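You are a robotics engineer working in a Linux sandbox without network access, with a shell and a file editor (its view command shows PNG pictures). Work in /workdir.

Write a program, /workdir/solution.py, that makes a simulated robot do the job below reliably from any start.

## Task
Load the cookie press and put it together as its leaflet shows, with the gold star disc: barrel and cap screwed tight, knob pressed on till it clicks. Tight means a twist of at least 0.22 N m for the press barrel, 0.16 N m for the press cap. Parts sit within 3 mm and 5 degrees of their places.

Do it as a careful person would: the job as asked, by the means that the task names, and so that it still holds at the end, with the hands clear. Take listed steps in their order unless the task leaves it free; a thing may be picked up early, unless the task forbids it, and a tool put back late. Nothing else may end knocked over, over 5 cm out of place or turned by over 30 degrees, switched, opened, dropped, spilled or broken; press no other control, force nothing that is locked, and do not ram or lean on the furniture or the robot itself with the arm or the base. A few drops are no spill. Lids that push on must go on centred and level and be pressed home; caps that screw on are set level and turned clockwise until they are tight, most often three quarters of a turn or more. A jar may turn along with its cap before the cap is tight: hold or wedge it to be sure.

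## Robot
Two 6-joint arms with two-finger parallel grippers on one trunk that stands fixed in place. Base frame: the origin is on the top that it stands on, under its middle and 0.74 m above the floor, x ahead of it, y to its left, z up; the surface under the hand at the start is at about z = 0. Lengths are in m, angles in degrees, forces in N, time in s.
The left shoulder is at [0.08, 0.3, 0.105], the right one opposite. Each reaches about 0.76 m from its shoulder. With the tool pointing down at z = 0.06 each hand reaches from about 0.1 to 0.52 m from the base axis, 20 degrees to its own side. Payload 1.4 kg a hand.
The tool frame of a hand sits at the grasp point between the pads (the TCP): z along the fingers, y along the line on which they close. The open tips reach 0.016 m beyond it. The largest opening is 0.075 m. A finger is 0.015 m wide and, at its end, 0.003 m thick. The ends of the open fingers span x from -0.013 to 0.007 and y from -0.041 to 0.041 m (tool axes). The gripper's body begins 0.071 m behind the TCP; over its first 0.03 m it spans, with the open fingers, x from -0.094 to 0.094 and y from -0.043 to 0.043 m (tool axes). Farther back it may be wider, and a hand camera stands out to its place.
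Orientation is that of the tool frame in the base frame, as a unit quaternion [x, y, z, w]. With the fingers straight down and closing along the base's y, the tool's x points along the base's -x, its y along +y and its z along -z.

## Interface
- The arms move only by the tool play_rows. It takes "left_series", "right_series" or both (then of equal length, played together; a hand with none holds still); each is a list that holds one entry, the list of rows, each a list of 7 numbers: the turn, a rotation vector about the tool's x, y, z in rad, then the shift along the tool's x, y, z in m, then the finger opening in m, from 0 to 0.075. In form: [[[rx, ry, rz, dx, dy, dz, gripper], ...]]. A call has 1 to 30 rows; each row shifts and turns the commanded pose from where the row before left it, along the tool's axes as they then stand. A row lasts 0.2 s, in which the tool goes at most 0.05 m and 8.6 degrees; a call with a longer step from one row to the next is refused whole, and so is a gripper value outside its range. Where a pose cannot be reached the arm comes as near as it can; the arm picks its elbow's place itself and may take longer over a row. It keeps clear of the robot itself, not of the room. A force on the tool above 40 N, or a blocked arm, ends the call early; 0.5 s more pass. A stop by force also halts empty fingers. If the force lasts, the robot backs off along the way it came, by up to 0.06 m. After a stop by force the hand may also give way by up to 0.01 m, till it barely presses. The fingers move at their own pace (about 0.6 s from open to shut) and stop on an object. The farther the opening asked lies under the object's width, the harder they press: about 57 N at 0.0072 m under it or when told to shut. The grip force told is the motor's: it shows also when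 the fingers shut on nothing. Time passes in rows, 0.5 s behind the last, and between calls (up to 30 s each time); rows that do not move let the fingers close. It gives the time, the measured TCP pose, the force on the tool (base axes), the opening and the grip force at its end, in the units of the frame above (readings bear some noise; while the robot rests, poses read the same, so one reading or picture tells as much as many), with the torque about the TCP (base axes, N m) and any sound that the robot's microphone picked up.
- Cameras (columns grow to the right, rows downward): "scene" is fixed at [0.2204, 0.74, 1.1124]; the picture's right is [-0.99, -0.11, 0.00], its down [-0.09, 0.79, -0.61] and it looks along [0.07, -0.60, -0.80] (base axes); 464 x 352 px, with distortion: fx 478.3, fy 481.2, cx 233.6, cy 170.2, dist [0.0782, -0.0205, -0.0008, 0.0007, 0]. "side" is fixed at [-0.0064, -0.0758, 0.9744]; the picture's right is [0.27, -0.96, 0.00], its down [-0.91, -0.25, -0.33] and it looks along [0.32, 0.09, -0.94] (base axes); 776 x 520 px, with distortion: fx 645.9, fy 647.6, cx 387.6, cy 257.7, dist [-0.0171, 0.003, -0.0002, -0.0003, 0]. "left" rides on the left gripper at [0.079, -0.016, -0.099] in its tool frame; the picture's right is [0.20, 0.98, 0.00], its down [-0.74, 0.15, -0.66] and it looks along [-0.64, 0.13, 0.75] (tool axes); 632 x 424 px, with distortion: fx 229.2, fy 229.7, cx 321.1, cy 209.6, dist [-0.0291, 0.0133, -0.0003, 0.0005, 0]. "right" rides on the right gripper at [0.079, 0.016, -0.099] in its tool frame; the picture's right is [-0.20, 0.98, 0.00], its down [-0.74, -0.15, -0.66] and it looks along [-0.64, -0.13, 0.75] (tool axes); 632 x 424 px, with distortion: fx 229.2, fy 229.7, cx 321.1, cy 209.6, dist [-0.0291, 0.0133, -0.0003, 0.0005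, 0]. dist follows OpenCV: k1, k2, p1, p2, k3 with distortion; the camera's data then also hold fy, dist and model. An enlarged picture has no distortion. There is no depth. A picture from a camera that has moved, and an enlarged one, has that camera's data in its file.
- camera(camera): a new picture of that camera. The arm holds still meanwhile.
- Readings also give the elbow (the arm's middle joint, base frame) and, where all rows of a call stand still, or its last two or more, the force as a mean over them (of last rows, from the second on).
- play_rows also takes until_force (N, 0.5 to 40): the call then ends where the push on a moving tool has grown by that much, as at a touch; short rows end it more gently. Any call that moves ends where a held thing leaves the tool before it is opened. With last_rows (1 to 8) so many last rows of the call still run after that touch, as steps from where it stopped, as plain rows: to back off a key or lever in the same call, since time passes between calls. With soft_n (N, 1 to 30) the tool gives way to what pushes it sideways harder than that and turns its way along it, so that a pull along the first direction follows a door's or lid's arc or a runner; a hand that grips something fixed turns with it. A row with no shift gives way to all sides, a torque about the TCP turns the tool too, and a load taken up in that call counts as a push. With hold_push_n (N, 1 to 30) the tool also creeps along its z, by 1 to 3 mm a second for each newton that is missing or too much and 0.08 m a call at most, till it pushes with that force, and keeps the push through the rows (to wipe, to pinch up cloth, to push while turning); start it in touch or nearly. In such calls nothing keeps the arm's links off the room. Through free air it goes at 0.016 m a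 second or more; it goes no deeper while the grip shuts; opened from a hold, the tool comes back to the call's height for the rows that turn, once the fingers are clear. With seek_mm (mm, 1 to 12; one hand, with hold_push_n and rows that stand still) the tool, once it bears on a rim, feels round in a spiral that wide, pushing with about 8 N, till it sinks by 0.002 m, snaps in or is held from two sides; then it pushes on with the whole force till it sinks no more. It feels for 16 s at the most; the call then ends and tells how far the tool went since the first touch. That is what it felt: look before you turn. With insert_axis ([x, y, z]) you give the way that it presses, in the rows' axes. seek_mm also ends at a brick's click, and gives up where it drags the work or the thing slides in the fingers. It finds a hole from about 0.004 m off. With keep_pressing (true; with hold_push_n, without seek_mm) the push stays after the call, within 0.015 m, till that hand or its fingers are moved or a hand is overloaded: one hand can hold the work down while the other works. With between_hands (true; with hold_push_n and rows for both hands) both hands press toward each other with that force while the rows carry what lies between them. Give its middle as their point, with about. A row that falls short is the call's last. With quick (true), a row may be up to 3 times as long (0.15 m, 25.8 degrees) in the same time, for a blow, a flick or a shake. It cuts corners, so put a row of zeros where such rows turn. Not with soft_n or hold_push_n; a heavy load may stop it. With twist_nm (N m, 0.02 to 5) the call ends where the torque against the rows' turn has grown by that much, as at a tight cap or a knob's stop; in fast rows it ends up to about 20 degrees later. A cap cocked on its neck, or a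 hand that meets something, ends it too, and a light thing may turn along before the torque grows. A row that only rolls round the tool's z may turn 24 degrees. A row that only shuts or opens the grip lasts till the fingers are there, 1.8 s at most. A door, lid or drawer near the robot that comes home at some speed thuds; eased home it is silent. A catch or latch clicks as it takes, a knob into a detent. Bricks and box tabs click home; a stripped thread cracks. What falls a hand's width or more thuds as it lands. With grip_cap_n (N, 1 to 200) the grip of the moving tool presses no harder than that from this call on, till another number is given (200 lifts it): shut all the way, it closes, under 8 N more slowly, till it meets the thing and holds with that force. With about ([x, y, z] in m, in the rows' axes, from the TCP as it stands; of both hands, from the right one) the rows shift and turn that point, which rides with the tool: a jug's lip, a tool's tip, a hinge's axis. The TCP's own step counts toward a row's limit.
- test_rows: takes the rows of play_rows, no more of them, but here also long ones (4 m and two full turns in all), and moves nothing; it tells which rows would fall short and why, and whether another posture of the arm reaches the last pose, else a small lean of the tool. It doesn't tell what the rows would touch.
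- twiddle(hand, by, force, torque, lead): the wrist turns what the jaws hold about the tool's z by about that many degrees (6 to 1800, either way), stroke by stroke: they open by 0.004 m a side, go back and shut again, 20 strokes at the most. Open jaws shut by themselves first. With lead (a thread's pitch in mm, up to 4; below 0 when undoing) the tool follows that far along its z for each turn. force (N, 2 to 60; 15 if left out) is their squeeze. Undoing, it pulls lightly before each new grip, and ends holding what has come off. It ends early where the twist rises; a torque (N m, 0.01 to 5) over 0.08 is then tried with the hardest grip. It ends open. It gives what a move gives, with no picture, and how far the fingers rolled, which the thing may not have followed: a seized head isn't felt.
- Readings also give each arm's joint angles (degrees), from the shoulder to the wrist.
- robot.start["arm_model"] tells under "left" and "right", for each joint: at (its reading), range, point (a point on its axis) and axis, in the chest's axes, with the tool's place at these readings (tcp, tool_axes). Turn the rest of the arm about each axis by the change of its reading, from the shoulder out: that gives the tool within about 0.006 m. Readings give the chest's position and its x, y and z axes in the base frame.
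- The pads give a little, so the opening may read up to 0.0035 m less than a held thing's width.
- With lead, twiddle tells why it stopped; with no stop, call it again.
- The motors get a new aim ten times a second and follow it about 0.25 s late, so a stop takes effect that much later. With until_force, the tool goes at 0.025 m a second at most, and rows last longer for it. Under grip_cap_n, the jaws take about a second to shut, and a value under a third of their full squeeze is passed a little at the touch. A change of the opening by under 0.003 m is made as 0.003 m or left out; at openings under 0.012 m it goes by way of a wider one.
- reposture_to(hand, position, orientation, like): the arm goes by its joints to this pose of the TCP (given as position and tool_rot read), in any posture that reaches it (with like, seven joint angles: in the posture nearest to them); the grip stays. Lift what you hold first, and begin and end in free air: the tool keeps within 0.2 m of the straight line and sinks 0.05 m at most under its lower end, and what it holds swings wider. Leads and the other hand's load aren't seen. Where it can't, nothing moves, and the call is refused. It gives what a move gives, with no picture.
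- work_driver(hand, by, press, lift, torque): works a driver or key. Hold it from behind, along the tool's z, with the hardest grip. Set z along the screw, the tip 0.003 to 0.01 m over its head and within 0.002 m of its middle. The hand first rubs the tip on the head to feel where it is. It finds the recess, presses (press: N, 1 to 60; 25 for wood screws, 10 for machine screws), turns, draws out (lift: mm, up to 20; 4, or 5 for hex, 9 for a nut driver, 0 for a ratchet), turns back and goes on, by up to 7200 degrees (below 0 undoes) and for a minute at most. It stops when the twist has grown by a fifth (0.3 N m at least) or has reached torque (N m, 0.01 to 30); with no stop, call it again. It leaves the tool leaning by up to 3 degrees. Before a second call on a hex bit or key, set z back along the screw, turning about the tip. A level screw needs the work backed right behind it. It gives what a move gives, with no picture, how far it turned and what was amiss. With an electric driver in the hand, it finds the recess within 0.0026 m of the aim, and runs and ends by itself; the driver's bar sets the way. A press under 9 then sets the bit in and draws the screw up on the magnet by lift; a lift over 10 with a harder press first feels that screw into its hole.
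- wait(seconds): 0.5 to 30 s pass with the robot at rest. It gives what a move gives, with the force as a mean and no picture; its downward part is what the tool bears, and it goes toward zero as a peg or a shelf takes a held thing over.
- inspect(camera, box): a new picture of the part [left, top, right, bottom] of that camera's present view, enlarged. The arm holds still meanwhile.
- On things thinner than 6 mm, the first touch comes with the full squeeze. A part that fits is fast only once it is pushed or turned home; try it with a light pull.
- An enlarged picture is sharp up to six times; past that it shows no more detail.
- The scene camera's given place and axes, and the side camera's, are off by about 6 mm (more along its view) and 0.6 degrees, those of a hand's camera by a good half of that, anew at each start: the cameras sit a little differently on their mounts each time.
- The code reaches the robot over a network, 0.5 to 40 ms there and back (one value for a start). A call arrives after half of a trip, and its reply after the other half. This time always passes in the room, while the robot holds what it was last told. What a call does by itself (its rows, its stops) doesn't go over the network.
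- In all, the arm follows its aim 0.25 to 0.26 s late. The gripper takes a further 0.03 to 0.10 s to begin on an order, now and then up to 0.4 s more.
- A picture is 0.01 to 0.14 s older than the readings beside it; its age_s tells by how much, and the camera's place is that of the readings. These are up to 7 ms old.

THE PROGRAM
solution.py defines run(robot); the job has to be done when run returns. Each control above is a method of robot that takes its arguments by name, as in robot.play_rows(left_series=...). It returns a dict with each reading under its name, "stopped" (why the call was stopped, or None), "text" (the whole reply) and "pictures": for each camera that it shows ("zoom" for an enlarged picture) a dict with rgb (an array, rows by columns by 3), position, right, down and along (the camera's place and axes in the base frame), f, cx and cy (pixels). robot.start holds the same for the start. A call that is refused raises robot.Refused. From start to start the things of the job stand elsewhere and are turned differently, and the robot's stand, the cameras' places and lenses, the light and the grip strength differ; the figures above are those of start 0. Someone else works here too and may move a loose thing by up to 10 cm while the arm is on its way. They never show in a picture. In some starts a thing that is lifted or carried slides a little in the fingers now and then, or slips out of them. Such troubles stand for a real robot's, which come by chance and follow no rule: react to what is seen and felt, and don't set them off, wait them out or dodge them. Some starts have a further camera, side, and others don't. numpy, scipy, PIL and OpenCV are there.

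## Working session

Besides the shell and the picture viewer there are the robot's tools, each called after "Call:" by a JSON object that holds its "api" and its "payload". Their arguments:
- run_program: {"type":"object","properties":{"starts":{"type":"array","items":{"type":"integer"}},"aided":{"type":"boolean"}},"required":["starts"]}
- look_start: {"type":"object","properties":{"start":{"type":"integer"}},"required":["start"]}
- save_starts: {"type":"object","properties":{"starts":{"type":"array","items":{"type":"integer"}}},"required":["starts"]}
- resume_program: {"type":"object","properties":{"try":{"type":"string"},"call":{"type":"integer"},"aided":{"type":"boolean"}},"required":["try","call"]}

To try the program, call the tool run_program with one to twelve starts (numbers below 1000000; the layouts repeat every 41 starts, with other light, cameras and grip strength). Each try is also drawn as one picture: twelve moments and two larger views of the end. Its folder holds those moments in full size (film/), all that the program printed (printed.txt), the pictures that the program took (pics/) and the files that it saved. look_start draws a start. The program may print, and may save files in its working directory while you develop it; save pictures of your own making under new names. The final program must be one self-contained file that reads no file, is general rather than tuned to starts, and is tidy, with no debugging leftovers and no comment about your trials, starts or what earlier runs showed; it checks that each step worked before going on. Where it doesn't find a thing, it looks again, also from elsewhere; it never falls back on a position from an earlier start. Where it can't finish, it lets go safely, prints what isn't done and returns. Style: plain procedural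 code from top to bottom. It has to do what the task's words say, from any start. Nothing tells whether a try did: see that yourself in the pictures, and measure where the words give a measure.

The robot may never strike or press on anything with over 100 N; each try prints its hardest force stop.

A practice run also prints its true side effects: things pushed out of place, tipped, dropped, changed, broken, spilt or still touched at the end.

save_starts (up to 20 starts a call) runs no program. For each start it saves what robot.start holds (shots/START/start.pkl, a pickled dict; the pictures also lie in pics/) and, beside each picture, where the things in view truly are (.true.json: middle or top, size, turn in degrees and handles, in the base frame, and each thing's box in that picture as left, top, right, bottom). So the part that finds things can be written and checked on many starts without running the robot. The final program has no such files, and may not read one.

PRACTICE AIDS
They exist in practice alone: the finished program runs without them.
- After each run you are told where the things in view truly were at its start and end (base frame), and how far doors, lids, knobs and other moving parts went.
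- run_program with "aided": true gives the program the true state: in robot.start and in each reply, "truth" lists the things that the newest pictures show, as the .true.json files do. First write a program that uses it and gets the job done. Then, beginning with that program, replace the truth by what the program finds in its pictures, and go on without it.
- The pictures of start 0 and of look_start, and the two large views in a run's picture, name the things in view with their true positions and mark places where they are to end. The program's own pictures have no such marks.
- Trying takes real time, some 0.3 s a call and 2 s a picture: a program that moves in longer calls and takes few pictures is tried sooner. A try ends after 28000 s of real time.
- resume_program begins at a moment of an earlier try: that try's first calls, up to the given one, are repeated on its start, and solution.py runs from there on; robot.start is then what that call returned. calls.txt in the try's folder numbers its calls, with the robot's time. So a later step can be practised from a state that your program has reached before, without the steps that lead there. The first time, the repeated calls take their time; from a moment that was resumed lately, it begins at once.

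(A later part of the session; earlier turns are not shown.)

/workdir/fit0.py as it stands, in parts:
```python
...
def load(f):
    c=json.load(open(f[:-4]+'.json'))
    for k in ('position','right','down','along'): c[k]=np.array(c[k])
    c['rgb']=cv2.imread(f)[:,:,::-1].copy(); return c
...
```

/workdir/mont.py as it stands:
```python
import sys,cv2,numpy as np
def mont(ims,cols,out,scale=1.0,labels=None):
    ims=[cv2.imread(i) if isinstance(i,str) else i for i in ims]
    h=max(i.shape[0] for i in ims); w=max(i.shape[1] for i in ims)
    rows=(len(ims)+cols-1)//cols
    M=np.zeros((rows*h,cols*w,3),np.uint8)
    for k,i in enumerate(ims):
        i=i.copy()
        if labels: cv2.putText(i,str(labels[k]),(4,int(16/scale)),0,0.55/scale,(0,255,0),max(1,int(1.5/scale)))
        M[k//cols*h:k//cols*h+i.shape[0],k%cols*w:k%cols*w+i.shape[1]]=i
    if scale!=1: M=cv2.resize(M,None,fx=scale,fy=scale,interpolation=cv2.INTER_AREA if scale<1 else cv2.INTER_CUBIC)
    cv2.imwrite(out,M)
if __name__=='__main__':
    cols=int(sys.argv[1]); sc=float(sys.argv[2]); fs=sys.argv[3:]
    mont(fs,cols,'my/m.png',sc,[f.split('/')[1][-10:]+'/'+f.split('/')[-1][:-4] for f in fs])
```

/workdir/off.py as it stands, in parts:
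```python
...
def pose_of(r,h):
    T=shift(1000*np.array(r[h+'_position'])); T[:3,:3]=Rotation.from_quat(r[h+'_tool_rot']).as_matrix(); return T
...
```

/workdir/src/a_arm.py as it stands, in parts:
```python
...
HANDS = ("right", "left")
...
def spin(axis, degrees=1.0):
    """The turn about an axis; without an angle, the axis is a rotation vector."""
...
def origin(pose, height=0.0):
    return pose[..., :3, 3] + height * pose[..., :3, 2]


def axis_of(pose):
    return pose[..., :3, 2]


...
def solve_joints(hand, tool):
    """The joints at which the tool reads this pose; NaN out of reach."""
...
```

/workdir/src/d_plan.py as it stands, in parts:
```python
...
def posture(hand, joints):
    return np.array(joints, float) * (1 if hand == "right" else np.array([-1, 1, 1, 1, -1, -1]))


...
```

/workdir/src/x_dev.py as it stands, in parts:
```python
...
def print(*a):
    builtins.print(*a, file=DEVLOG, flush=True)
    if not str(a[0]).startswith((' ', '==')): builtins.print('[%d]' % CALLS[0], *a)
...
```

```bash
cd /workdir && head -8 runs/084_start135/dev.txt | cut -c1-200; echo ...; tail -32 runs/084_start135/dev.txt | cut -c1-200; cat > t97.py <<'E'
from off import *
L=pickle.load(open('runs/084_start135/log.pkl','rb'))
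for k in (0,-1):
    j,a,p=pickle.loads(L['marks'][k][2])
    print(L['marks'][k][:2])
    for n in p: print('  ',n,origin(p[n]),axis_of(p[n]))
    for h in HANDS: print(h,np.median(a[h]['wood'],axis=0),len(a[h]['wood']),a[h]['error'])
    if k==0:
        for h in HANDS: print(np.array(a[h]['wood']))
        print([(s[0][0],s[1],round(s[4],2)) for s in j['sightings']]); print([origin(b) for b in j['boards']], origin(j['leaflet']))
E
python3 t97.py; cat x_exp.py src/y_run.py
```

```text
  found barrel [ 542.22 -315.28   24.91] [-0.8   0.58  0.13] 0.61
trouble: the collar is nowhere to be seen
== call 200 surveyed cpu 64
  plan gold disc ('right', [51.0, 36.0, 79.0, 42.0, -2.0, -6.0], 24, 8) 3.0 0
  see gold disc 0.78 [0.13 2.72 3.7 ] 1.2
  see gold disc 0.76 [ 1.41 -0.86  1.07] 0.1
  held gold disc 0.89 [ 3.06 -0.42 15.85] [-0.4   0.   -0.92] was [ 3.33 -0.24 14.46] gap 45.6
  press foot 0.76 [ 350.51 -111.19    0.11] [-0.39  0.27]
...
  plan collar None inf 1
  plan collar None inf 4
  plan collar None inf 4
  plan collar None inf 8
  plan collar None inf 8
  plan collar None inf 12
  plan collar None inf 12
trouble: no hand can take the collar
  plan collar None inf 0
  plan collar None inf 0
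  plan collar None inf 1
  plan collar None inf 1
  plan collar None inf 4
  plan collar None inf 4
  plan collar None inf 8
  plan collar None inf 8
  plan collar None inf 12
  plan collar None inf 12
trouble: no hand can take the collar
  plan collar None inf 0
  plan collar None inf 0
  plan collar None inf 1
  plan collar None inf 1
  plan collar None inf 4
  plan collar None inf 4
  plan collar None inf 8
  plan collar None inf 8
  plan collar None inf 12
  plan collar None inf 12
trouble: no hand can take the collar
not done: collar, knob
== call 980 end cpu 125
(200, 'surveyed')
   cap [ 351.91 -244.98   10.53] [0. 0. 1.]
   gold disc [355.4   76.96  16.47] [-0.01 -0.    1.  ]
   foot [ 350.67 -108.81    1.11] [0. 0. 1.]
   pink dough [434.8   -5.7    1.64] [-0.  0.  1.]
   brown dough [519.88 173.49   3.08] [-0.    0.01  1.  ]
   cream dough [344.38 144.7   10.1 ] [-0.05 -0.    1.  ]
   knob [ 433.6  -227.48   10.65] [0.   0.01 1.  ]
   plunger [ 178.47 -210.79    0.05] [-0. -0.  1.]
   black disc [438.31  77.71  17.16] [-0.03 -0.    1.  ]
   silver disc [271.93  77.31  20.46] [0.03 0.   1.  ]
   barrel [ 542.22 -315.28   24.91] [-0.8   0.58  0.13]
right [ 0.06 -0.24  5.49] 19 [-0.03  0.41  0.37 -2.09 -0.32  2.26  0.01 -1.    0.27  0.59  2.42]
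left [ 0.22 -0.3   5.11] 19 [-0.05  0.67  0.42  2.55 -1.13  5.01 -0.03 -0.9  -0.27 -0.59  4.67]
[[ 0.06 -0.21  5.49]
 [ 0.04 -0.24  5.5 ]
 [ 0.02 -0.21  5.54]
 [ 0.15 -0.26  5.29]
 [ 0.07 -0.24  5.45]
 [ 0.   -0.23  5.55]
 [ 0.01 -0.21  5.54]
 [ 0.02 -0.23  5.52]
 [ 0.06 -0.21  5.49]
 [ 0.15 -0.24  5.34]
 [ 0.09 -0.26  5.42]
 [ 0.01 -0.26  5.54]
 [ 0.06 -0.29  5.48]
 [ 0.07 -0.29  5.48]
 [ 0.03 -0.21  5.5 ]
 [ 0.16 -0.27  5.27]
 [ 0.06 -0.22  5.49]
 [ 0.15 -0.28  5.37]
 [ 0.01 -0.21  5.54]]
[[ 0.18 -0.26  5.26]
 [ 0.2  -0.27  5.16]
 [ 0.16 -0.27  5.26]
 [ 0.22 -0.3   5.11]
 [ 0.23 -0.3   5.09]
 [ 0.24 -0.32  5.09]
 [ 0.24 -0.32  5.09]
 [ 0.24 -0.32  5.04]
 [ 0.23 -0.31  5.02]
 [ 0.22 -0.3   5.04]
 [ 0.2  -0.27  5.13]
 [ 0.21 -0.28  5.14]
 [ 0.14 -0.27  5.29]
 [ 0.15 -0.27  5.26]
 [ 0.22 -0.28  5.03]
 [ 0.2  -0.27  5.16]
 [ 0.22 -0.3   5.11]
 [ 0.23 -0.31  5.04]
 [ 0.24 -0.32  5.05]]
[('r', 'gold disc', np.float64(0.86)), ('r', 'foot', np.float64(0.7)), ('r', 'foot', np.float64(0.78)), ('r', 'cap', np.float64(0.89)), ('r', 'knob', np.float64(0.81)), ('r', 'pink dough', np.float64(0.86)), ('r', 'knob', np.float64(0.79)), ('l', 'foot', np.float64(0.82)), ('l', 'silver disc', np.float64(0.54)), ('l', 'silver disc', np.float64(0.59)), ('l', 'pink dough', np.float64(0.89)), ('l', 'plunger', np.float64(0.8)), ('l', 'foot', np.float64(0.83)), ('l', 'silver disc', np.float64(0.79)), ('l', 'silver disc', np.float64(0.54)), ('l', 'black disc', np.float64(0.88)), ('l', 'cap', np.float64(0.93)), ('l', 'cream dough', np.float64(0.72)), ('l', 'knob', np.float64(0.8)), ('l', 'foot', np.float64(0.85)), ('l', 'cap', np.float64(0.9)), ('l', 'plunger', np.float64(0.79)), ('l', 'foot', np.float64(0.8)), ('l', 'gold disc', np.float64(0.86)), ('l', 'silver disc', np.float64(0.83)), ('l', 'black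 disc', np.float64(0.8)), ('l', 'pink dough', np.float64(0.82)), ('l', 'cream dough', np.float64(0.75)), ('l', 'cream dough', np.float64(0.69)), ('l', 'gold disc', np.float64(0.67)), ('l', 'black disc', np.float64(0.89)), ('l', 'brown dough', np.float64(0.79))]
[array([ 358.24, -282.03,    0.  ]), array([354.89, 116.81,   0.  ])] [536.58 -79.07   0.  ]
(980, 'end')
   foot [ 351.8  -108.35   -1.3 ] [0. 0. 1.]
   knob [ 433.6  -227.48   10.65] [0.   0.01 1.  ]
   black disc [438.31  77.71  17.16] [-0.03 -0.    1.  ]
   silver disc [271.93  77.31  20.46] [0.03 0.   1.  ]
   gold disc [ 351.8  -108.35   18.7 ] [0. 0. 1.]
   barrel [ 351.8  -108.35   22.7 ] [0. 0. 1.]
   brown dough [ 351.8  -108.35   22.7 ] [0. 0. 1.]
   cream dough [ 351.8  -108.35   46.7 ] [0. 0. 1.]
   pink dough [ 351.8  -108.35   70.7 ] [0. 0. 1.]
   plunger [ 351.8  -108.35   94.7 ] [0. 0. 1.]
   cap [ 351.8  -108.35  117.7 ] [0. 0. 1.]
   collar [ 34.35 284.47  13.  ] [-0.79 -0.61  0.  ]
right [ 0.06 -0.25  5.49] 45 [-0.03  0.41  0.37 -2.09 -0.32  2.26  0.01 -1.    0.27  0.59  2.42]
left [ 0.22 -0.29  5.11] 45 [-0.05  0.67  0.42  2.55 -1.13  5.01 -0.03 -0.9  -0.27 -0.59  4.67]
def run(robot):
    try:
        restore(robot, '078_start35', 'laid cap')
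        print(fit('cap'))
    except Exception: builtins.print(traceback.format_exc()[-900:])
    dump()
real_run = run
def run(robot):
    try: real_run(Spy(robot))
    except Exception: print(traceback.format_exc()[-700:])
    mark('end'); dump()
```

```bash
cd /workdir && awk '{printf "%s:%s%s ", $1, $2, substr($4,1,1)} END{print ""}' runs/083_start136/calls.txt | cut -c1500-7000; grep -n "plan\|stroke\|==" runs/084_start136/dev.txt | head -30 | cut -c1-220
```

```text
142.0p 159:142.0i 160:144.1p 161:144.2i 162:146.3p 163:147.0p 164:147.8p 165:148.5p 166:149.2p 167:149.9p 168:150.7p 169:152.1p 170:153.0p 171:154.6p 172:154.6i 173:159.7p 174:160.4p 175:160.4i 176:162.9p 177:163.7p 178:164.8p 179:165.9p 180:166.7p 181:167.4p 182:168.6p 183:169.6p 184:170.5p 185:171.4p 186:173.0p 187:173.0i 188:175.1p 189:176.0p 190:181.0p 191:184.8p 192:184.8i 193:186.9p 194:187.6p 195:187.7i 196:189.8p 197:190.6p 198:192.0p 199:192.9p 200:194.5p 201:194.5i 202:200.5p 203:201.2p 204:201.3i 205:203.8p 206:204.9p 207:206.0p 208:206.8p 209:207.5p 210:208.7p 211:209.7p 212:210.4p 213:211.3p 214:212.9p 215:212.9i 216:215.7p 217:216.4p 218:217.3p 219:217.3i 220:219.5p 221:220.2p 222:220.3i 223:222.2p 224:222.9p 225:223.7p 226:225.1p 227:226.0p 228:227.6p 229:228.3p 230:228.3i 231:232.2p 232:232.9p 233:232.9i 234:233.4i 235:234.6p 236:235.3p 237:236.1p 238:236.1i 239:236.5i 240:236.9i 241:237.4i 242:238.8p 243:239.5p 244:240.2p 245:240.9p 246:241.7p 247:242.4p 248:242.4i 249:242.8i 250:244.5p 251:245.7p 252:245.7i 253:246.1i 254:250.8p 255:252.2p 256:253.5p 257:254.8p 258:255.8p 259:258.1p 260:259.3p 261:260.3p 262:261.2p 263:262.1p 264:263.1p 265:264.0p 266:269.7p 267:269.8i 268:270.9p 269:271.6p 270:273.1p 271:274.0p 272:278.0p 273:279.3p 274:280.6p 275:282.0p 276:283.3p 277:284.2p 278:285.6p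 279:286.3p 280:288.4p 281:289.7p 282:290.6p 283:291.5p 284:292.4p 285:293.2p 286:294.1p 287:299.9p 288:299.9i 289:301.1p 290:302.7p 291:303.6p 292:307.8p 293:309.1p 294:310.5p 295:311.8p 296:313.1p 297:314.5p 298:315.2p 299:317.3p 300:318.6p 301:319.5p 302:320.4p 303:321.4p 304:322.1p 305:323.0p 306:328.8p 307:328.8i 308:330.0p 309:331.4p 310:332.4p 311:336.3p 312:337.6p 313:339.0p 314:340.3p 315:341.6p 316:343.0p 317:343.9p 318:346.0p 319:347.3p 320:348.2p 321:349.1p 322:350.1p 323:350.8p 324:351.7p 325:357.5p 326:357.5i 327:358.7p 328:359.4p 329:360.9p 330:361.8p 331:365.7p 332:367.1p 333:368.4p 334:369.7p 335:371.2p 336:372.1p 337:373.1p 338:375.2p 339:375.9p 340:377.1p 341:378.1p 342:379.0p 343:379.9p 344:380.9p 345:381.8p 346:381.8i 347:384.0p 348:384.9p 349:385.7p 350:386.6p 351:387.3p 352:388.1p 353:388.9p 354:391.7p 355:392.6p 356:393.5p 357:394.5p 358:395.4p 359:396.4p 360:397.3p 361:398.2p 362:399.2p 363:400.1p 364:401.1p 365:401.1i 366:402.4p 367:403.4p 368:404.7p 369:405.7p 370:406.6p 371:407.5p 372:408.5p 373:409.4p 374:409.4i 375:411.4p 376:412.4p 377:413.3p 378:414.4p 379:415.4p 380:416.3p 381:417.3p 382:418.3p 383:419.2p 384:419.9p 385:420.9p 386:422.1p 387:422.1i 388:423.3p 389:424.2p 390:425.0p 391:425.9p 392:426.9p 393:427.8p 394:428.7p 395:429.7p 396:430.6p 397:431.6p 398:432.3p 399:433.2p 400:434.2p 401:434.2i 402:436.2p 403:437.2p 404:438.1p 405:439.0p 406:440.1p 407:441.0p 408:441.9p 409:442.8p 410:443.8p 411:444.5p 412:445.4p 413:446.8p 414:447.7p 415:448.7p 416:449.6p 417:450.5p 418:451.5p 419:452.4p 420:453.4p 421:454.3p 422:455.2p 423:456.2p 424:457.1p 425:457.9p 426:458.8p 427:459.7p 428:460.7p 429:461.6p 430:462.6p 431:463.5p 432:464.4p 433:465.3p 434:466.2p 435:467.6p 436:468.5p 437:469.4p 438:470.4p 439:471.3p 440:472.4p 441:473.3p 442:474.2p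 443:475.2p 444:476.1p 445:477.1p 446:478.0p 447:478.9p 448:479.9p 449:480.8p 450:481.8p 451:482.7p 452:483.6p 453:484.5p 454:485.5p 455:486.4p 456:487.3p 457:488.3p 458:489.2p 459:489.9p 460:490.9p 461:492.4p 462:493.4p 463:494.3p 464:495.2p 465:496.2p 466:497.1p 467:498.1p 468:499.1p 469:500.0p 470:501.1p 471:502.0p 472:502.9p 473:503.9p 474:504.8p 475:505.7p 476:506.7p 477:507.6p 478:508.6p 479:509.5p 480:510.4p 481:511.3p 482:512.2p 483:513.2p 484:514.1p 485:515.0p 486:516.0p 487:516.9p 488:517.9p 489:518.8p 490:519.7p 491:520.7p 492:521.6p 493:522.6p 494:523.6p 495:524.5p 496:525.5p 497:526.4p 498:527.4p 499:528.3p 500:529.0p 501:530.0p 502:530.9p 503:531.9p 504:532.9p 505:533.8p 506:534.7p 507:535.4p 508:536.4p 509:537.5p 510:538.5p 511:539.4p 512:540.4p 513:541.1p 514:542.0p 515:543.0p 516:543.9p 517:544.8p 518:545.8p 519:546.7p 520:547.7p 521:548.6p 522:549.5p 523:550.5p 524:551.4p 525:552.4p 526:553.3p 527:554.2p 528:555.1p 529:556.0p 530:557.0p 531:558.5p 532:559.5p 533:560.4p 534:561.3p 535:562.2p 536:563.2p 537:563.2i 538:565.2p 539:566.1p 540:567.0p 541:568.0p 542:568.9p 543:569.8p 544:570.8p 545:571.8p 546:572.7p 547:573.5p 548:574.4p 549:578.0p 550:578.9p 551:579.6p 552:580.4p 553:581.1p 
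1:== call 117 surveyed cpu 39
2:  plan gold disc ('left', [-23.0, 4.0, 121.0, 37.0, 12.0, 26.0], 17, 9) 2.9 0
18:== call 156 gold disc cpu 43
19:  plan barrel None inf 0
20:  plan barrel ('right', [33.0, 40.0, 71.0, 52.0, -4.0, 11.0], 105, 92) 7.3 0
26:  plan barrel ('left', [-41.0, 0.0, 138.0, 32.0, 34.0, -104.0], 60, 92) -1.5 0
32:  plan barrel ('left', [-69.0, 1.0, 109.0, 46.0, 3.0, 1.0], 24, 92) 2.9 0
47:  stroke 22 0 [ 0.09  0.11 -0.    0.05 -0.02] [ 0.4   0.92 -5.64] 86
49:  stroke 22 0 [0.11 0.09 0.09 0.07 0.06 0.01 0.02] [-1.51  0.04 -5.41] 211
51:  stroke 22 0 [0.05 0.07 0.07 0.07 0.07 0.05 0.  ] [-2.24 -0.02 -5.81] 337
53:  stroke 22 0 [0.07 0.06 0.04 0.03 0.05 0.06 0.03] [-2.36  0.17 -6.05] 462
55:  stroke 22 2 [0.1  0.02 0.05 0.09 0.35 0.43 0.13] [ 3.16 10.82 -6.39] 576
58:  stroke 26 21 [0.49 0.56] [-6.22  1.36 -8.39] 598
60:== call 376 barrel cpu 58
61:  plan brown dough ('left', [-43.0, -4.0, 132.0, 18.0, -7.0, 10.0], 45, 22) 3.3 0
76:== call 415 brown dough cpu 62
77:  plan cream dough ('left', [-12.0, -4.0, 129.0, 28.0, 0.0, -4.0], 24, 22) 2.3 0
90:== call 453 cream dough cpu 65
91:  plan pink dough ('left', [9.0, 24.0, 96.0, 48.0, 1.0, -51.0], 31, 22) 2.2 0
105:== call 491 pink dough cpu 68
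106:  plan plunger ('right', [-6.0, -16.0, 134.0, 28.0, -3.0, -8.0], 31, 58) 3.1 0
122:== call 545 plunger cpu 72
123:  plan cap ('left', [-59.0, 37.0, 79.0, 29.0, 3.0, 1.0], 31, 12) 3.3 0
135:  stroke 18 0 [ 0.05  0.07  0.05 -0.02  0.  ] [-2.04  1.53 -4.33] 81
137:  stroke 18 0 [0.08 0.03 0.1  0.09 0.09 0.04 0.05] [-0.94  1.64 -4.94] 205
139:  stroke 18 0 [ 0.08  0.07  0.06  0.07  0.06 -0.02 -0.01] [-0.64  1.23 -4.2 ] 331
141:  stroke 18 0 [ 0.09  0.08  0.11  0.12  0.12  0.09 -0.01  0.01] [-1.71  1.03 -4.82] 456
143:  stroke 18 6 [0.13 0.12 0.09 0.14 0.27 0.33 0.35] [-3.26  4.08 -5.05] 549
145:== call 687 cap cpu 78
146:  plan collar ('left', [-64.0, 48.0, 64.0, 26.0, 2.0, -1.0], 38, 12) 4.3 0
```

```bash
cd /workdir && cat > solution.py <<'E'
def run(robot):
    def short(r): return ' | '.join(l for l in r['text'].split('\n') if not l.startswith(('right_', 'chest', 'left_elbow')))
    print(short(robot.start))
E
cat > t98.py <<'E'
import pickle,glob,re,collections
C=collections.Counter(); EX={}
for d in sorted(glob.glob('runs/0[6-8]*_start*/log.pkl')):
    try: L=pickle.load(open(d,'rb'))
    except Exception as e: continue
    if not isinstance(L,dict): continue
    for c,k,kw,r in L['plays']:
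        for l in r['text'].split('\n'):
            if not l.startswith(('time:','left_','right_','chest')):
                key=re.sub(r'-?[\d.]+','#',l.replace('left','H').replace('right','H'))[:330]; C[key]+=1; EX.setdefault(key,(d,c))
for k,v in C.most_common(): print(v,EX[k],k)
E
python3 t98.py
```

```text
50950 ('runs/064_start41/log.pkl', 1) H joints allow a turn about the tool's z of: [#, #]
1327 ('runs/068_start82/log.pkl', 915) stops so far: #, the hardest at # N
180 ('runs/064_start41/log.pkl', 416) stopped in row # (H hand): the held thing H the tool; the commanded pose is now the measured one
71 ('runs/064_start41/log.pkl', 921) heard: snap
46 ('runs/064_start52/log.pkl', 391) heard: thud
7 ('runs/064_start52/log.pkl', 445) H hand out of reach, approached as far as the arm can: row # (row #: the arm would meet the robot's body; short by # m and # degrees)
5 ('runs/068_start82/log.pkl', 915) stopped in row # (H hand): the force on the tool passed its limit at # N (the readings are from after the stop); the commanded pose is now the measured one
2 ('runs/064_start63/log.pkl', 1331) H hand out of reach, approached as far as the arm can: row # (row #: joint # at its end (# is at the shoulder); short by # m and # degrees)
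```

Call:
{"api": "resume_program", "payload": {"try": "083_start136", "call": 337}}

```text
start 136: the program ran to its end; ended at 373 s after 0 calls; force stops 0; side effects: press barrel is still touched; picture: runs/085_start136/film.png
truly, at the start (base frame, m): cookie press foot middle [0.375, 0.026, 0.017], turned -94.0 degrees; gold star disc middle [0.344, 0.172, 0.02], turned -84.0 degrees; brown dough round middle [0.322, 0.111, 0.018], turned 84.0 degrees; cream dough round middle [0.36, 0.237, 0.022], turned -143.0 degrees; pink dough round middle [0.458, 0.32, 0.018], turned -95.0 degrees; press plunger middle [0.346, -0.324, 0.042], turned -32.0 degrees; orange stop collar middle [0.324, -0.229, 0.017], turned -174.0 degrees; press barrel middle [0.407, -0.051, 0.026], turned 112.0 degrees; press cap middle [0.334, -0.147, 0.018], turned -88.0 degrees; plunger knob middle [0.17, -0.185, 0.015], turned 17.0 degrees; dough board middle [0.34, 0.212, 0.009], turned -84.0 degrees; black cross disc middle [0.426, 0.181, 0.02], turned -84.0 degrees; press parts board middle [0.341, -0.182, 0.005], turned -88.0 degrees; silver sun disc middle [0.262, 0.164, 0.02], turned -84.0 degrees; cookie press leaflet middle [0.617, -0.011, 0.133], turned -88.0 degrees
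truly, at the end (base frame, m): cookie press foot middle [0.379, 0.035, 0.017], turned -121.0 degrees; gold star disc middle [0.379, 0.035, 0.022], turned -91.0 degrees; brown dough round middle [0.322, 0.111, 0.018], turned 84.0 degrees; cream dough round middle [0.36, 0.237, 0.022], turned -143.0 degrees; pink dough round middle [0.458, 0.32, 0.018], turned -95.0 degrees; press plunger middle [0.346, -0.324, 0.042], turned -32.0 degrees; orange stop collar middle [0.324, -0.229, 0.017], turned -174.0 degrees; press barrel middle [0.379, 0.035, 0.076], turned 169.0 degrees; press cap middle [0.334, -0.147, 0.018], turned -88.0 degrees; plunger knob middle [0.17, -0.185, 0.015], turned 17.0 degrees; black cross disc middle [0.426, 0.181, 0.02], turned -84.0 degrees; silver sun disc middle [0.262, 0.164, 0.02], turned -84.0 degrees; dough board middle [0.34, 0.212, 0.009], turned -84.0 degrees; cookie press leaflet middle [0.617, -0.011, 0.133], turned -88.0 degrees; press parts board middle [0.341, -0.182, 0.005], turned -88.0 degrees; yellow t-shirt middle [0.147, -0.794, 0.026], its own corners (two of the hem, then the upper outer ends) [[0.033, -0.815, 0.002], [0.114, -0.815, 0.001], [0.165, -0.737, 0.004], [0.151, -0.799, 0.027]], the middle of its top edge [0.058, -0.759, 0.004], 23% lying open
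time: 373.1 | left_position: [0.3761, 0.0273, 0.1198] | left_tool_rot: [0.827, 0.519, -0.177, 0.124] | left_ft_force: [-3.2, 1.5, 17.3] | left_wrist_torque: [-0.02, -0.24, 0.44] | left_finger_gap: 0.0467 | left_grasp_force: 50.7 | left_joint angles: [36.8, 29.0, 0.0, 68.7, 75.9, 65.9, -77.6] | left joints allow a turn about the tool's z of: [30.0, -210.0]
```

```bash
cd /workdir; cat runs/085_start136/calls.txt | tail -3; ls runs/085_start136 runs/085_start136/* | head -30
```

```text
335 371.2 s play_rows
336 372.1 s play_rows
337 373.1 s play_rows
runs/085_start136/calls.txt
runs/085_start136/film.png
runs/085_start136/printed.txt
runs/085_start136/solution.py

runs/085_start136:
calls.txt
film
film.png
printed.txt
solution.py

runs/085_start136/film:
00_0s.png
01_23s.png
02_40s.png
03_68s.png
04_86s.png
05_114s.png
06_137s.png
07_170s.png
08_201s.png
09_251s.png
10_300s.png
11_373s.png
```

Call:
{"api": "resume_program", "payload": {"try": "083_start136", "call": 345}}

```text
start 136: the program ran to its end; ended at 382 s after 0 calls; force stops 0; side effects: none; picture: runs/086_start136/film.png
truly, at the start (base frame, m): cookie press foot middle [0.375, 0.026, 0.017], turned -94.0 degrees; gold star disc middle [0.344, 0.172, 0.02], turned -84.0 degrees; brown dough round middle [0.322, 0.111, 0.018], turned 84.0 degrees; cream dough round middle [0.36, 0.237, 0.022], turned -143.0 degrees; pink dough round middle [0.458, 0.32, 0.018], turned -95.0 degrees; press plunger middle [0.346, -0.324, 0.042], turned -32.0 degrees; orange stop collar middle [0.324, -0.229, 0.017], turned -174.0 degrees; press barrel middle [0.407, -0.051, 0.026], turned 112.0 degrees; press cap middle [0.334, -0.147, 0.018], turned -88.0 degrees; plunger knob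 middle [0.17, -0.185, 0.015], turned 17.0 degrees; dough board middle [0.34, 0.212, 0.009], turned -84.0 degrees; black cross disc middle [0.426, 0.181, 0.02], turned -84.0 degrees; press parts board middle [0.341, -0.182, 0.005], turned -88.0 degrees; silver sun disc middle [0.262, 0.164, 0.02], turned -84.0 degrees; cookie press leaflet middle [0.617, -0.011, 0.133], turned -88.0 degrees
truly, at the end (base frame, m): cookie press foot middle [0.38, 0.035, 0.017], turned -122.0 degrees; gold star disc middle [0.379, 0.035, 0.022], turned -91.0 degrees; brown dough round middle [0.322, 0.111, 0.018], turned 84.0 degrees; cream dough round middle [0.36, 0.237, 0.022], turned -143.0 degrees; pink dough round middle [0.458, 0.32, 0.018], turned -95.0 degrees; press plunger middle [0.346, -0.324, 0.042], turned -32.0 degrees; orange stop collar middle [0.324, -0.229, 0.017], turned -174.0 degrees; press barrel middle [0.38, 0.035, 0.076], turned 169.0 degrees; press cap middle [0.334, -0.147, 0.018], turned -88.0 degrees; plunger knob middle [0.17, -0.185, 0.015], turned 17.0 degrees; black cross disc middle [0.426, 0.181, 0.02], turned -84.0 degrees; silver sun disc middle [0.262, 0.164, 0.02], turned -84.0 degrees; dough board middle [0.34, 0.212, 0.009], turned -84.0 degrees; cookie press leaflet middle [0.617, -0.011, 0.133], turned -88.0 degrees; press parts board middle [0.341, -0.182, 0.005], turned -88.0 degrees; yellow t-shirt middle [0.147, -0.794, 0.026], its own corners (two of the hem, then the upper outer ends) [[0.033, -0.815, 0.002], [0.114, -0.815, 0.001], [0.165, -0.737, 0.004], [0.151, -0.799, 0.027]], the middle of its top edge [0.058, -0.759, 0.004], 23% lying open
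time: 381.8 | left_position: [0.3785, 0.0271, 0.1241] | left_tool_rot: [0.827, 0.519, -0.176, 0.126] | left_ft_force: [-0.6, 0.7, -0.4] | left_mean force: [0.55, -0.26, 0.18] | left_wrist_torque: [-0.02, 0.01, -0.01] | left_finger_gap: 0.0749 | left_grasp_force: 0.1 | left_joint angles: [36.6, 29.4, 0.0, 67.2, 76.9, 65.8, -77.7] | left joints allow a turn about the tool's z of: [40.0, -200.0]
```

Call:
{"api": "resume_program", "payload": {"try": "083_start136", "call": 347}}

```text
start 136: the program ran to its end; ended at 384 s after 0 calls; force stops 0; side effects: none; picture: runs/087_start136/film.png
truly, at the start (base frame, m): cookie press foot middle [0.375, 0.026, 0.017], turned -94.0 degrees; gold star disc middle [0.344, 0.172, 0.02], turned -84.0 degrees; brown dough round middle [0.322, 0.111, 0.018], turned 84.0 degrees; cream dough round middle [0.36, 0.237, 0.022], turned -143.0 degrees; pink dough round middle [0.458, 0.32, 0.018], turned -95.0 degrees; press plunger middle [0.346, -0.324, 0.042], turned -32.0 degrees; orange stop collar middle [0.324, -0.229, 0.017], turned -174.0 degrees; press barrel middle [0.407, -0.051, 0.026], turned 112.0 degrees; press cap middle [0.334, -0.147, 0.018], turned -88.0 degrees; plunger knob middle [0.17, -0.185, 0.015], turned 17.0 degrees; dough board middle [0.34, 0.212, 0.009], turned -84.0 degrees; black cross disc middle [0.426, 0.181, 0.02], turned -84.0 degrees; press parts board middle [0.341, -0.182, 0.005], turned -88.0 degrees; silver sun disc middle [0.262, 0.164, 0.02], turned -84.0 degrees; cookie press leaflet middle [0.617, -0.011, 0.133], turned -88.0 degrees
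truly, at the end (base frame, m): cookie press foot middle [0.38, 0.035, 0.017], turned -122.0 degrees; gold star disc middle [0.379, 0.035, 0.022], turned -91.0 degrees; brown dough round middle [0.322, 0.111, 0.018], turned 84.0 degrees; cream dough round middle [0.36, 0.237, 0.022], turned -143.0 degrees; pink dough round middle [0.458, 0.32, 0.018], turned -95.0 degrees; press plunger middle [0.346, -0.324, 0.042], turned -32.0 degrees; orange stop collar middle [0.324, -0.229, 0.017], turned -174.0 degrees; press barrel middle [0.38, 0.035, 0.076], turned 169.0 degrees; press cap middle [0.334, -0.147, 0.018], turned -88.0 degrees; plunger knob middle [0.17, -0.185, 0.015], turned 17.0 degrees; black cross disc middle [0.426, 0.181, 0.02], turned -84.0 degrees; silver sun disc middle [0.262, 0.164, 0.02], turned -84.0 degrees; cookie press leaflet middle [0.617, -0.011, 0.133], turned -88.0 degrees; dough board middle [0.34, 0.212, 0.009], turned -84.0 degrees; press parts board middle [0.341, -0.182, 0.005], turned -88.0 degrees; yellow t-shirt middle [0.147, -0.794, 0.026], its own corners (two of the hem, then the upper outer ends) [[0.033, -0.815, 0.002], [0.114, -0.815, 0.001], [0.165, -0.737, 0.004], [0.151, -0.799, 0.027]], the middle of its top edge [0.058, -0.759, 0.004], 23% lying open
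time: 384.0 | left_position: [0.3933, 0.0365, 0.1641] | left_tool_rot: [0.828, 0.515, -0.166, 0.144] | left_ft_force: [0.1, -0.1, -0.5] | left_wrist_torque: [-0.12, -0.1, 0.0] | left_finger_gap: 0.0749 | left_grasp_force: 0.1 | left_joint angles: [34.5, 31.2, 0.0, 55.2, 85.6, 65.9, -80.0] | left joints allow a turn about the tool's z of: [30.0, 0.0]
```

```bash
cd /workdir && python3 - <<'E'
import pickle,glob
for f in sorted(glob.glob('shots/*/start.pkl'))[:4]:
    s=pickle.load(open(f,'rb')); m=s['arm_model']['left']
    print(f,[j['range'] for j in m['joints']] if 'joints' in m else m)
E
cat > solution.py <<'E'
import numpy as np
def run(robot):
    def short(r): return ' | '.join(l for l in r['text'].split('\n') if not l.startswith(('right_', 'chest', 'left_elbow','left_finger','left_grasp','time')))
    print(short(robot.start))
    print(list(robot.start))
    def go(row, n=1):
        print(row, short(robot.play_rows(left_series=[[list(row)+[0.075]]*n])))
    go([0]*6, 3)
    go([0,0,0,0,0,-0.004])
    go([0,0,0,0,0,-0.004])
    go([0,0,0,0,0,-0.004])
    go([0,0,0,0,0,0.004],3)
    go([0,0,0,0,0,0.004],6)
E
```

```text
shots/0/start.pkl {'at': [0.4, 25.78, 0.0, 76.45, 79.05, 89.92, 0.43], 'range': [[-148.0, 173.0], [-88.0, 118.0], [0.0, 0.0], [2.0, 175.0], [-88.0, 88.0], [2.0, 178.0], [-118.0, 118.0]], 'point': [[0.06, 0.3, -0.0409], [0.08, 0.2998, 0.0], [0.08, 0.2998, 0.0], [0.1948, 0.299, 0.2378], [0.447, 0.2973, 0.2445], [0.4848, 0.2971, 0.1697], [0.4445, 0.2973, 0.1352]], 'axis': [[0.0, 0.0, -1.0], [0.0069, 1.0, 0.0], [0.0, 0.0, 0.0], [0.0069, 1.0, 0.0], [0.0069, 1.0, 0.0], [0.9997, -0.0069, -0.0222], [0.0222, 0.0013, 0.9998]], 'slides': [False, False, False, False, False, False, False], 'tcp': [0.3976, 0.2971, 0.0053], 'tool_axes': [[-0.9998, -0.0007, 0.0222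], [-0.0007, 1.0, -0.0013], [-0.0222, -0.0013, -0.9998]]}
shots/1/start.pkl {'at': [0.41, 25.74, 0.0, 76.59, 79.62, 89.7, 0.47], 'range': [[-148.0, 173.0], [-88.0, 118.0], [0.0, 0.0], [2.0, 175.0], [-88.0, 88.0], [2.0, 178.0], [-118.0, 118.0]], 'point': [[0.06, 0.3, -0.0409], [0.08, 0.2998, 0.0], [0.08, 0.2998, 0.0], [0.1947, 0.299, 0.2378], [0.4468, 0.2972, 0.2441], [0.4838, 0.297, 0.1688], [0.4431, 0.2971, 0.1349]], 'axis': [[0.0, 0.0, -1.0], [0.0072, 1.0, 0.0], [0.0, 0.0, 0.0], [0.0072, 1.0, 0.0], [0.0072, 1.0, 0.0], [0.9994, -0.0072, -0.0341], [0.0341, 0.0051, 0.9994]], 'slides': [False, False, False, False, False, False, False], 'tcp': [0.3946, 0.2964, 0.0055], 'tool_axes': [[-0.9994, -0.0011, 0.0341], [-0.0013, 1.0, -0.005], [-0.0341, -0.0051, -0.9994]]}
shots/10/start.pkl {'at': [0.42, 25.73, 0.0, 76.63, 78.95, 89.75, 0.42], 'range': [[-148.0, 173.0], [-88.0, 118.0], [0.0, 0.0], [2.0, 175.0], [-88.0, 88.0], [2.0, 178.0], [-118.0, 118.0]], 'point': [[0.06, 0.3, -0.0409], [0.08, 0.2998, 0.0], [0.08, 0.2998, 0.0], [0.1946, 0.299, 0.2379], [0.4468, 0.2972, 0.244], [0.4846, 0.2969, 0.1691], [0.4443, 0.2971, 0.1347]], 'axis': [[0.0, 0.0, -1.0], [0.0072, 1.0, 0.0], [0.0, 0.0, 0.0], [0.0072, 1.0, 0.0], [0.0072, 1.0, 0.0], [0.9997, -0.0072, -0.0231], [0.0231, 0.0041, 0.9997]], 'slides': [False, False, False, False, False, False, False], 'tcp': [0.3973, 0.2965, 0.0048], 'tool_axes': [[-0.9997, -0.0001, 0.0231], [-0.0002, 1.0, -0.0041], [-0.0231, -0.0041, -0.9997]]}
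shots/11/start.pkl {'at': [0.41, 25.78, 0.0, 77.41, 77.98, 89.67, 0.39], 'range': [[-148.0, 173.0], [-88.0, 118.0], [0.0, 0.0], [2.0, 175.0], [-88.0, 88.0], [2.0, 178.0], [-118.0, 118.0]], 'point': [[0.06, 0.3, -0.0409], [0.08, 0.2998, 0.0], [0.08, 0.2998, 0.0], [0.1948, 0.299, 0.2378], [0.447, 0.2972, 0.2403], [0.485, 0.2969, 0.1655], [0.4448, 0.297, 0.131]], 'axis': [[0.0, 0.0, -1.0], [0.0072, 1.0, 0.0], [0.0, 0.0, 0.0], [0.0072, 1.0, 0.0], [0.0072, 1.0, 0.0], [0.9998, -0.0072, -0.0203], [0.0204, 0.0056, 0.9998]], 'slides': [False, False, False, False, False, False, False], 'tcp': [0.3982, 0.2963, 0.0009], 'tool_axes': [[-0.9998, 0.0004, 0.0204], [0.0003, 1.0, -0.0056], [-0.0204, -0.0056, -0.9998]]}
```

Call:
{"api": "resume_program", "payload": {"try": "083_start136", "call": 347}}

```text
start 136: the program ran to its end; ended at 390 s after 6 calls; force stops 0; side effects: none; picture: runs/088_start136/film.png
truly, at the start (base frame, m): cookie press foot middle [0.375, 0.026, 0.017], turned -94.0 degrees; gold star disc middle [0.344, 0.172, 0.02], turned -84.0 degrees; brown dough round middle [0.322, 0.111, 0.018], turned 84.0 degrees; cream dough round middle [0.36, 0.237, 0.022], turned -143.0 degrees; pink dough round middle [0.458, 0.32, 0.018], turned -95.0 degrees; press plunger middle [0.346, -0.324, 0.042], turned -32.0 degrees; orange stop collar middle [0.324, -0.229, 0.017], turned -174.0 degrees; press barrel middle [0.407, -0.051, 0.026], turned 112.0 degrees; press cap middle [0.334, -0.147, 0.018], turned -88.0 degrees; plunger knob middle [0.17, -0.185, 0.015], turned 17.0 degrees; dough board middle [0.34, 0.212, 0.009], turned -84.0 degrees; black cross disc middle [0.426, 0.181, 0.02], turned -84.0 degrees; press parts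 board middle [0.341, -0.182, 0.005], turned -88.0 degrees; silver sun disc middle [0.262, 0.164, 0.02], turned -84.0 degrees; cookie press leaflet middle [0.617, -0.011, 0.133], turned -88.0 degrees
truly, at the end (base frame, m): cookie press foot middle [0.38, 0.035, 0.017], turned -122.0 degrees; gold star disc middle [0.379, 0.035, 0.022], turned -91.0 degrees; brown dough round middle [0.322, 0.111, 0.018], turned 84.0 degrees; cream dough round middle [0.36, 0.237, 0.022], turned -143.0 degrees; pink dough round middle [0.458, 0.32, 0.018], turned -95.0 degrees; press plunger middle [0.346, -0.324, 0.042], turned -32.0 degrees; orange stop collar middle [0.324, -0.229, 0.017], turned -174.0 degrees; press barrel middle [0.38, 0.035, 0.076], turned 169.0 degrees; press cap middle [0.334, -0.147, 0.018], turned -88.0 degrees; plunger knob middle [0.17, -0.185, 0.015], turned 17.0 degrees; black cross disc middle [0.426, 0.181, 0.02], turned -84.0 degrees; silver sun disc middle [0.262, 0.164, 0.02], turned -84.0 degrees; dough board middle [0.34, 0.212, 0.009], turned -84.0 degrees; cookie press leaflet middle [0.617, -0.011, 0.133], turned -88.0 degrees; press parts board middle [0.341, -0.182, 0.005], turned -88.0 degrees; yellow t-shirt middle [0.147, -0.794, 0.026], its own corners (two of the hem, then the upper outer ends) [[0.033, -0.815, 0.002], [0.114, -0.815, 0.001], [0.165, -0.737, 0.004], [0.151, -0.799, 0.027]], the middle of its top edge [0.058, -0.759, 0.004], 23% lying open
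nt angles', 'left_elbow', 'right_position', 'right_tool_rot', 'right_ft_force', 'right_wrist_torque', 'right_finger_gap', 'right_grasp_force', 'right_joint angles', 'right_elbow', "left joints allow a turn about the tool's z of", 'chest position', 'chest axes', 'pictures', 'arm_model']
[0, 0, 0, 0, 0, 0] left_position: [0.3933, 0.0365, 0.1639] | left_tool_rot: [0.829, 0.515, -0.166, 0.143] | left_ft_force: [0.1, -0.2, -0.4] | left_mean force: [-0.4, -0.17, -0.61] | left_wrist_torque: [-0.09, -0.14, 0.0] | left_joint angles: [34.5, 31.2, 0.0, 55.2, 85.6, 65.9, -80.1] | left joints allow a turn about the tool's z of: [30.0, 0.0]
[0, 0, 0, 0, 0, -0.004] left_position: [0.3933, 0.0365, 0.1639] | left_tool_rot: [0.829, 0.515, -0.166, 0.143] | left_ft_force: [-0.2, 0.1, -0.2] | left_wrist_torque: [-0.13, -0.13, 0.01] | left_joint angles: [34.5, 31.2, 0.0, 55.2, 85.6, 65.9, -80.1] | left hand out of reach, approached as far as the arm can: row 1 (row 1: joint 4 at its end (1 is at the shoulder); short by 0.006 m and 0.0 degrees) | left joints allow a turn about the tool's z of: [30.0, 0.0]
[0, 0, 0, 0, 0, -0.004] left_position: [0.3948, 0.0378, 0.1648] | left_tool_rot: [0.829, 0.515, -0.166, 0.146] | left_ft_force: [5.1, -3.2, 2.7] | left_wrist_torque: [-0.06, -0.1, -0.01] | left_joint angles: [34.2, 31.1, 0.0, 55.1, 85.6, 65.8, -80.4] | left joints allow a turn about the tool's z of: [30.0, 0.0]
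[0, 0, 0, 0, 0, -0.004] left_position: [0.3947, 0.0382, 0.1644] | left_tool_rot: [0.828, 0.515, -0.165, 0.145] | left_ft_force: [1.2, -0.4, 0.5] | left_wrist_torque: [-0.08, -0.18, 0.0] | left_joint angles: [34.2, 31.2, 0.0, 55.2, 85.7, 65.8, -80.4] | left hand out of reach, approached as far as the arm can: row 1 (row 1: joint 4 at its end (1 is at the shoulder); short by 0.005 m and 0.0 degrees) | left joints allow a turn about the tool's z of: [30.0, 0.0]
[0, 0, 0, 0, 0, 0.004] left_position: [0.3861, 0.0408, 0.1526] | left_tool_rot: [0.827, 0.519, -0.174, 0.126] | left_ft_force: [1.8, -0.9, 1.2] | left_wrist_torque: [0.01, 0.0, 0.0] | left_joint angles: [34.5, 30.6, 0.0, 58.6, 85.0, 65.8, -80.0] | left joints allow a turn about the tool's z of: [30.0, -30.0]
[0, 0, 0, 0, 0, 0.004] left_position: [0.3813, 0.0308, 0.1308] | left_tool_rot: [0.827, 0.519, -0.175, 0.126] | left_ft_force: [2.6, -0.5, 0.8] | left_wrist_torque: [0.01, 0.01, -0.01] | left_joint angles: [36.0, 29.7, 0.0, 65.1, 78.8, 65.8, -78.4] | left joints allow a turn about the tool's z of: [30.0, -200.0]
```

```bash
cd /workdir
cat > t99.py <<'E'
from off import *
L=pickle.load(open('runs/084_start136/log.pkl','rb')); j,a,p=pickle.loads(L['marks'][0][2]); print('136', a['left']['error'])
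rows=[]
for d in sorted(glob.glob('runs/0[4-8]*_start*/log.pkl')):
    try: L=pickle.load(open(d,'rb')); j,a,p=pickle.loads(L['marks'][0][2])
    except Exception: continue
    for h in HANDS:
        q=np.array([posture(h,np.delete(r[h+'_joint angles'],2)-np.array([0,0,0,0,90,0])) for c,k,kw,r in L['plays'] if h+'_joint angles' in r])
        if len(q): rows.append((round(a[h]['error'][3],1),q[:,3].max(),d.split('/')[1],h))
    for i,(c,k,kw,r) in enumerate(L['plays']):
        if 'out of reach' in r['text'] and k=='play_rows' and d>'runs/05':
            h=[x[:-7] for x in kw if x.endswith('_series')][0]
            print(d.split('/')[1],c,len(kw[h+'_series'][0]),'rows',re.findall(r'as the arm can: (.*)',r['text'])[0][:150],r[h+'_ft_force'])
rows.sort()
print(len(rows),np.std([r[0] for r in rows]))
for r in rows[-22:]: print(*r)
print('high:',[(r[0],r[1]) for r in rows if r[1]>86])
E
python3 t99.py | sed 's/np.float64//g'
```

```text
136 [-0.38  0.62  0.43  2.72 -1.53  0.29  0.07 -1.06 -0.94  0.2   2.75]
064_start52 445 6 rows row 6 (row 6: the arm would meet the robot's body; short by 0.004 m and 0.0 degrees) [-0.1, -0.3, 0.9]
064_start52 459 1 rows row 1 (row 1: the arm would meet the robot's body; short by 0.005 m and 1.0 degrees) [0.7, -0.5, -0.2]
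064_start52 460 1 rows row 1 (row 1: the arm would meet the robot's body; short by 0.005 m and 1.0 degrees) [-0.8, -0.3, 0.3]
064_start52 461 1 rows row 1 (row 1: the arm would meet the robot's body; short by 0.005 m and 1.0 degrees) [-0.3, -1.0, -0.2]
064_start52 462 1 rows row 1 (row 1: the arm would meet the robot's body; short by 0.004 m and 0.0 degrees) [0.4, -1.6, 1.9]
064_start52 463 1 rows row 1 (row 1: the arm would meet the robot's body; short by 0.004 m and 0.0 degrees) [0.3, 0.4, 0.4]
064_start52 464 1 rows row 1 (row 1: the arm would meet the robot's body; short by 0.004 m and 0.0 degrees) [-0.8, -0.9, 0.8]
064_start63 1331 3 rows row 3 (row 3: joint 4 at its end (1 is at the shoulder); short by 0.005 m and 0.0 degrees) [-0.8, 0.1, -0.8]
074_start38 541 3 rows row 3 (row 3: joint 4 at its end (1 is at the shoulder); short by 0.005 m and 0.0 degrees) [0.0, 0.0, -0.1]
228 2.3864077810735704
3.0 83.8 081_start114 left
3.1 84.1 041_start11 right
3.1 84.6 068_start83 right
3.2 84.3 065_start93 right
3.3 83.4 044_start25 left
3.3 83.4 065_start107 left
3.4 85.2 082_start124 right
3.5 83.2 056_start66 left
3.5 84.6 064_start52 right
4.0 83.1 072_start106 right
4.0 83.1 072_start99 left
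4.0 84.4 072_start101 right
4.1 83.8 064_start60 right
4.2 83.1 072_start106 left
4.3 83.9 043_start17 left
4.3 84.1 043_start24 left
4.3 84.3 043_start24 right
4.4 85.0 082_start128 right
4.6 85.0 068_start87 right
4.7 83.4 081_start113 right
4.7 84.2 056_start46 right
4.9 83.6 075_start72 right
high: [((-6.4), (87.1)), ((-4.8), (87.4)), ((-3.4), (87.3)), ((-3.3), (87.1)), ((-2.7), (88.1)), ((-2.6), (86.4)), ((-2.5), (87.5)), ((-2.3), (87.9)), ((-2.1), (87.0)), ((-2.1), (87.2)), ((-2.1), (88.5)), ((-0.8), (87.8)), ((-0.3), (86.5)), ((-0.3), (87.4)), ((-0.0), (86.5)), ((0.2), (86.7)), ((0.2), (87.4)), ((0.7), (86.6)), ((0.8), (87.5))]
```

```bash
cd /workdir && cat > t100.py <<'E'
from off import *
out=[]
for d in sorted(glob.glob('runs/0[6-8]*_start*/log.pkl')):
    try: L=pickle.load(open(d,'rb'))
    except Exception: continue
    if not L['plays'] or L['plays'][0][0]!=1: continue
    C={}; Q={}
    for c,k,kw,r in L['plays']:
        if k!='play_rows': continue
        h=[x[:-7] for x in kw if x.endswith('_series')][0]
        q=solve_joints(h,pose_of(r,h))
        if h not in C or r['stopped'] or 'out of reach' in r['text']:
            C[h]=pose_of(r,h); Q[h]=q; continue
        c0=solve_joints(h,C[h])
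        for row in kw[h+'_series'][0]:
            M=spin(np.degrees(row[:3])); M[:3,3]=1000*np.array(row[3:6]); C[h]=C[h]@M
        c1=solve_joints(h,C[h])
        move=c1-c0
        # a relax: the move undoes the trail
        if abs(move).max()>0.9 and abs(c1-Q[h]).max()<0.55 and abs(c0-Q[h]).max()>0.9:
            out.append((abs(move).max(),abs(q-Q[h]).max(),d.split('/')[1],c,r[h+'_finger_gap']))
        Q[h]=q
A=np.array([o[:2] for o in out]); print(len(A))
for lo,hi in ((0.9,1.5),(1.5,2.5),(2.5,4),(4,8),(8,40)):
    m=(A[:,0]>=lo)&(A[:,0]<hi); r=A[m,1]/A[m,0]
    print(lo,hi,m.sum(),np.percentile(r,[50,90,99,100]) if m.any() else '')
for o in out:
    if o[1]>0.55*o[0] and o[1]>0.9: print(np.round(o[:2],2),o[2:])
E
python3 t100.py
```

```text
486
0.9 1.5 84 [0.24 0.59 0.9  0.97]
1.5 2.5 45 [0.26 0.98 1.15 1.21]
2.5 4 76 [0.13 0.19 0.32 0.37]
4 8 238 [0.11 0.16 0.25 0.41]
8 40 43 [0.08 0.1  0.15 0.16]
[1.51 1.19] ('072_start101', 267, 0.0464)
[1.76 2.13] ('072_start97', 759, 0.0246)
[1.25 1.21] ('074_start35', 356, 0.0468)
[1.96 1.96] ('076_start79', 547, 0.0099)
[1.88 1.79] ('076_start79', 548, 0.0099)
[1.8  1.71] ('076_start79', 549, 0.0099)
[1.73 1.72] ('076_start79', 550, 0.0099)
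[2.2  1.91] ('076_start79', 755, 0.0249)
[2.16 1.76] ('076_start79', 756, 0.0249)
[1.8  1.95] ('076_start79', 760, 0.0249)
[1.73 1.75] ('076_start79', 761, 0.0249)
[1.67 1.43] ('076_start79', 762, 0.0249)
[1.97 1.76] ('076_start79', 861, 0.0367)
[1.7  1.12] ('081_start112', 682, 0.0246)
[1.3  1.04] ('081_start113', 282, 0.0466)
[2.02 1.47] ('082_start126', 261, 0.0745)
[1.34 1.18] ('084_start136', 828, 0.0098)
```

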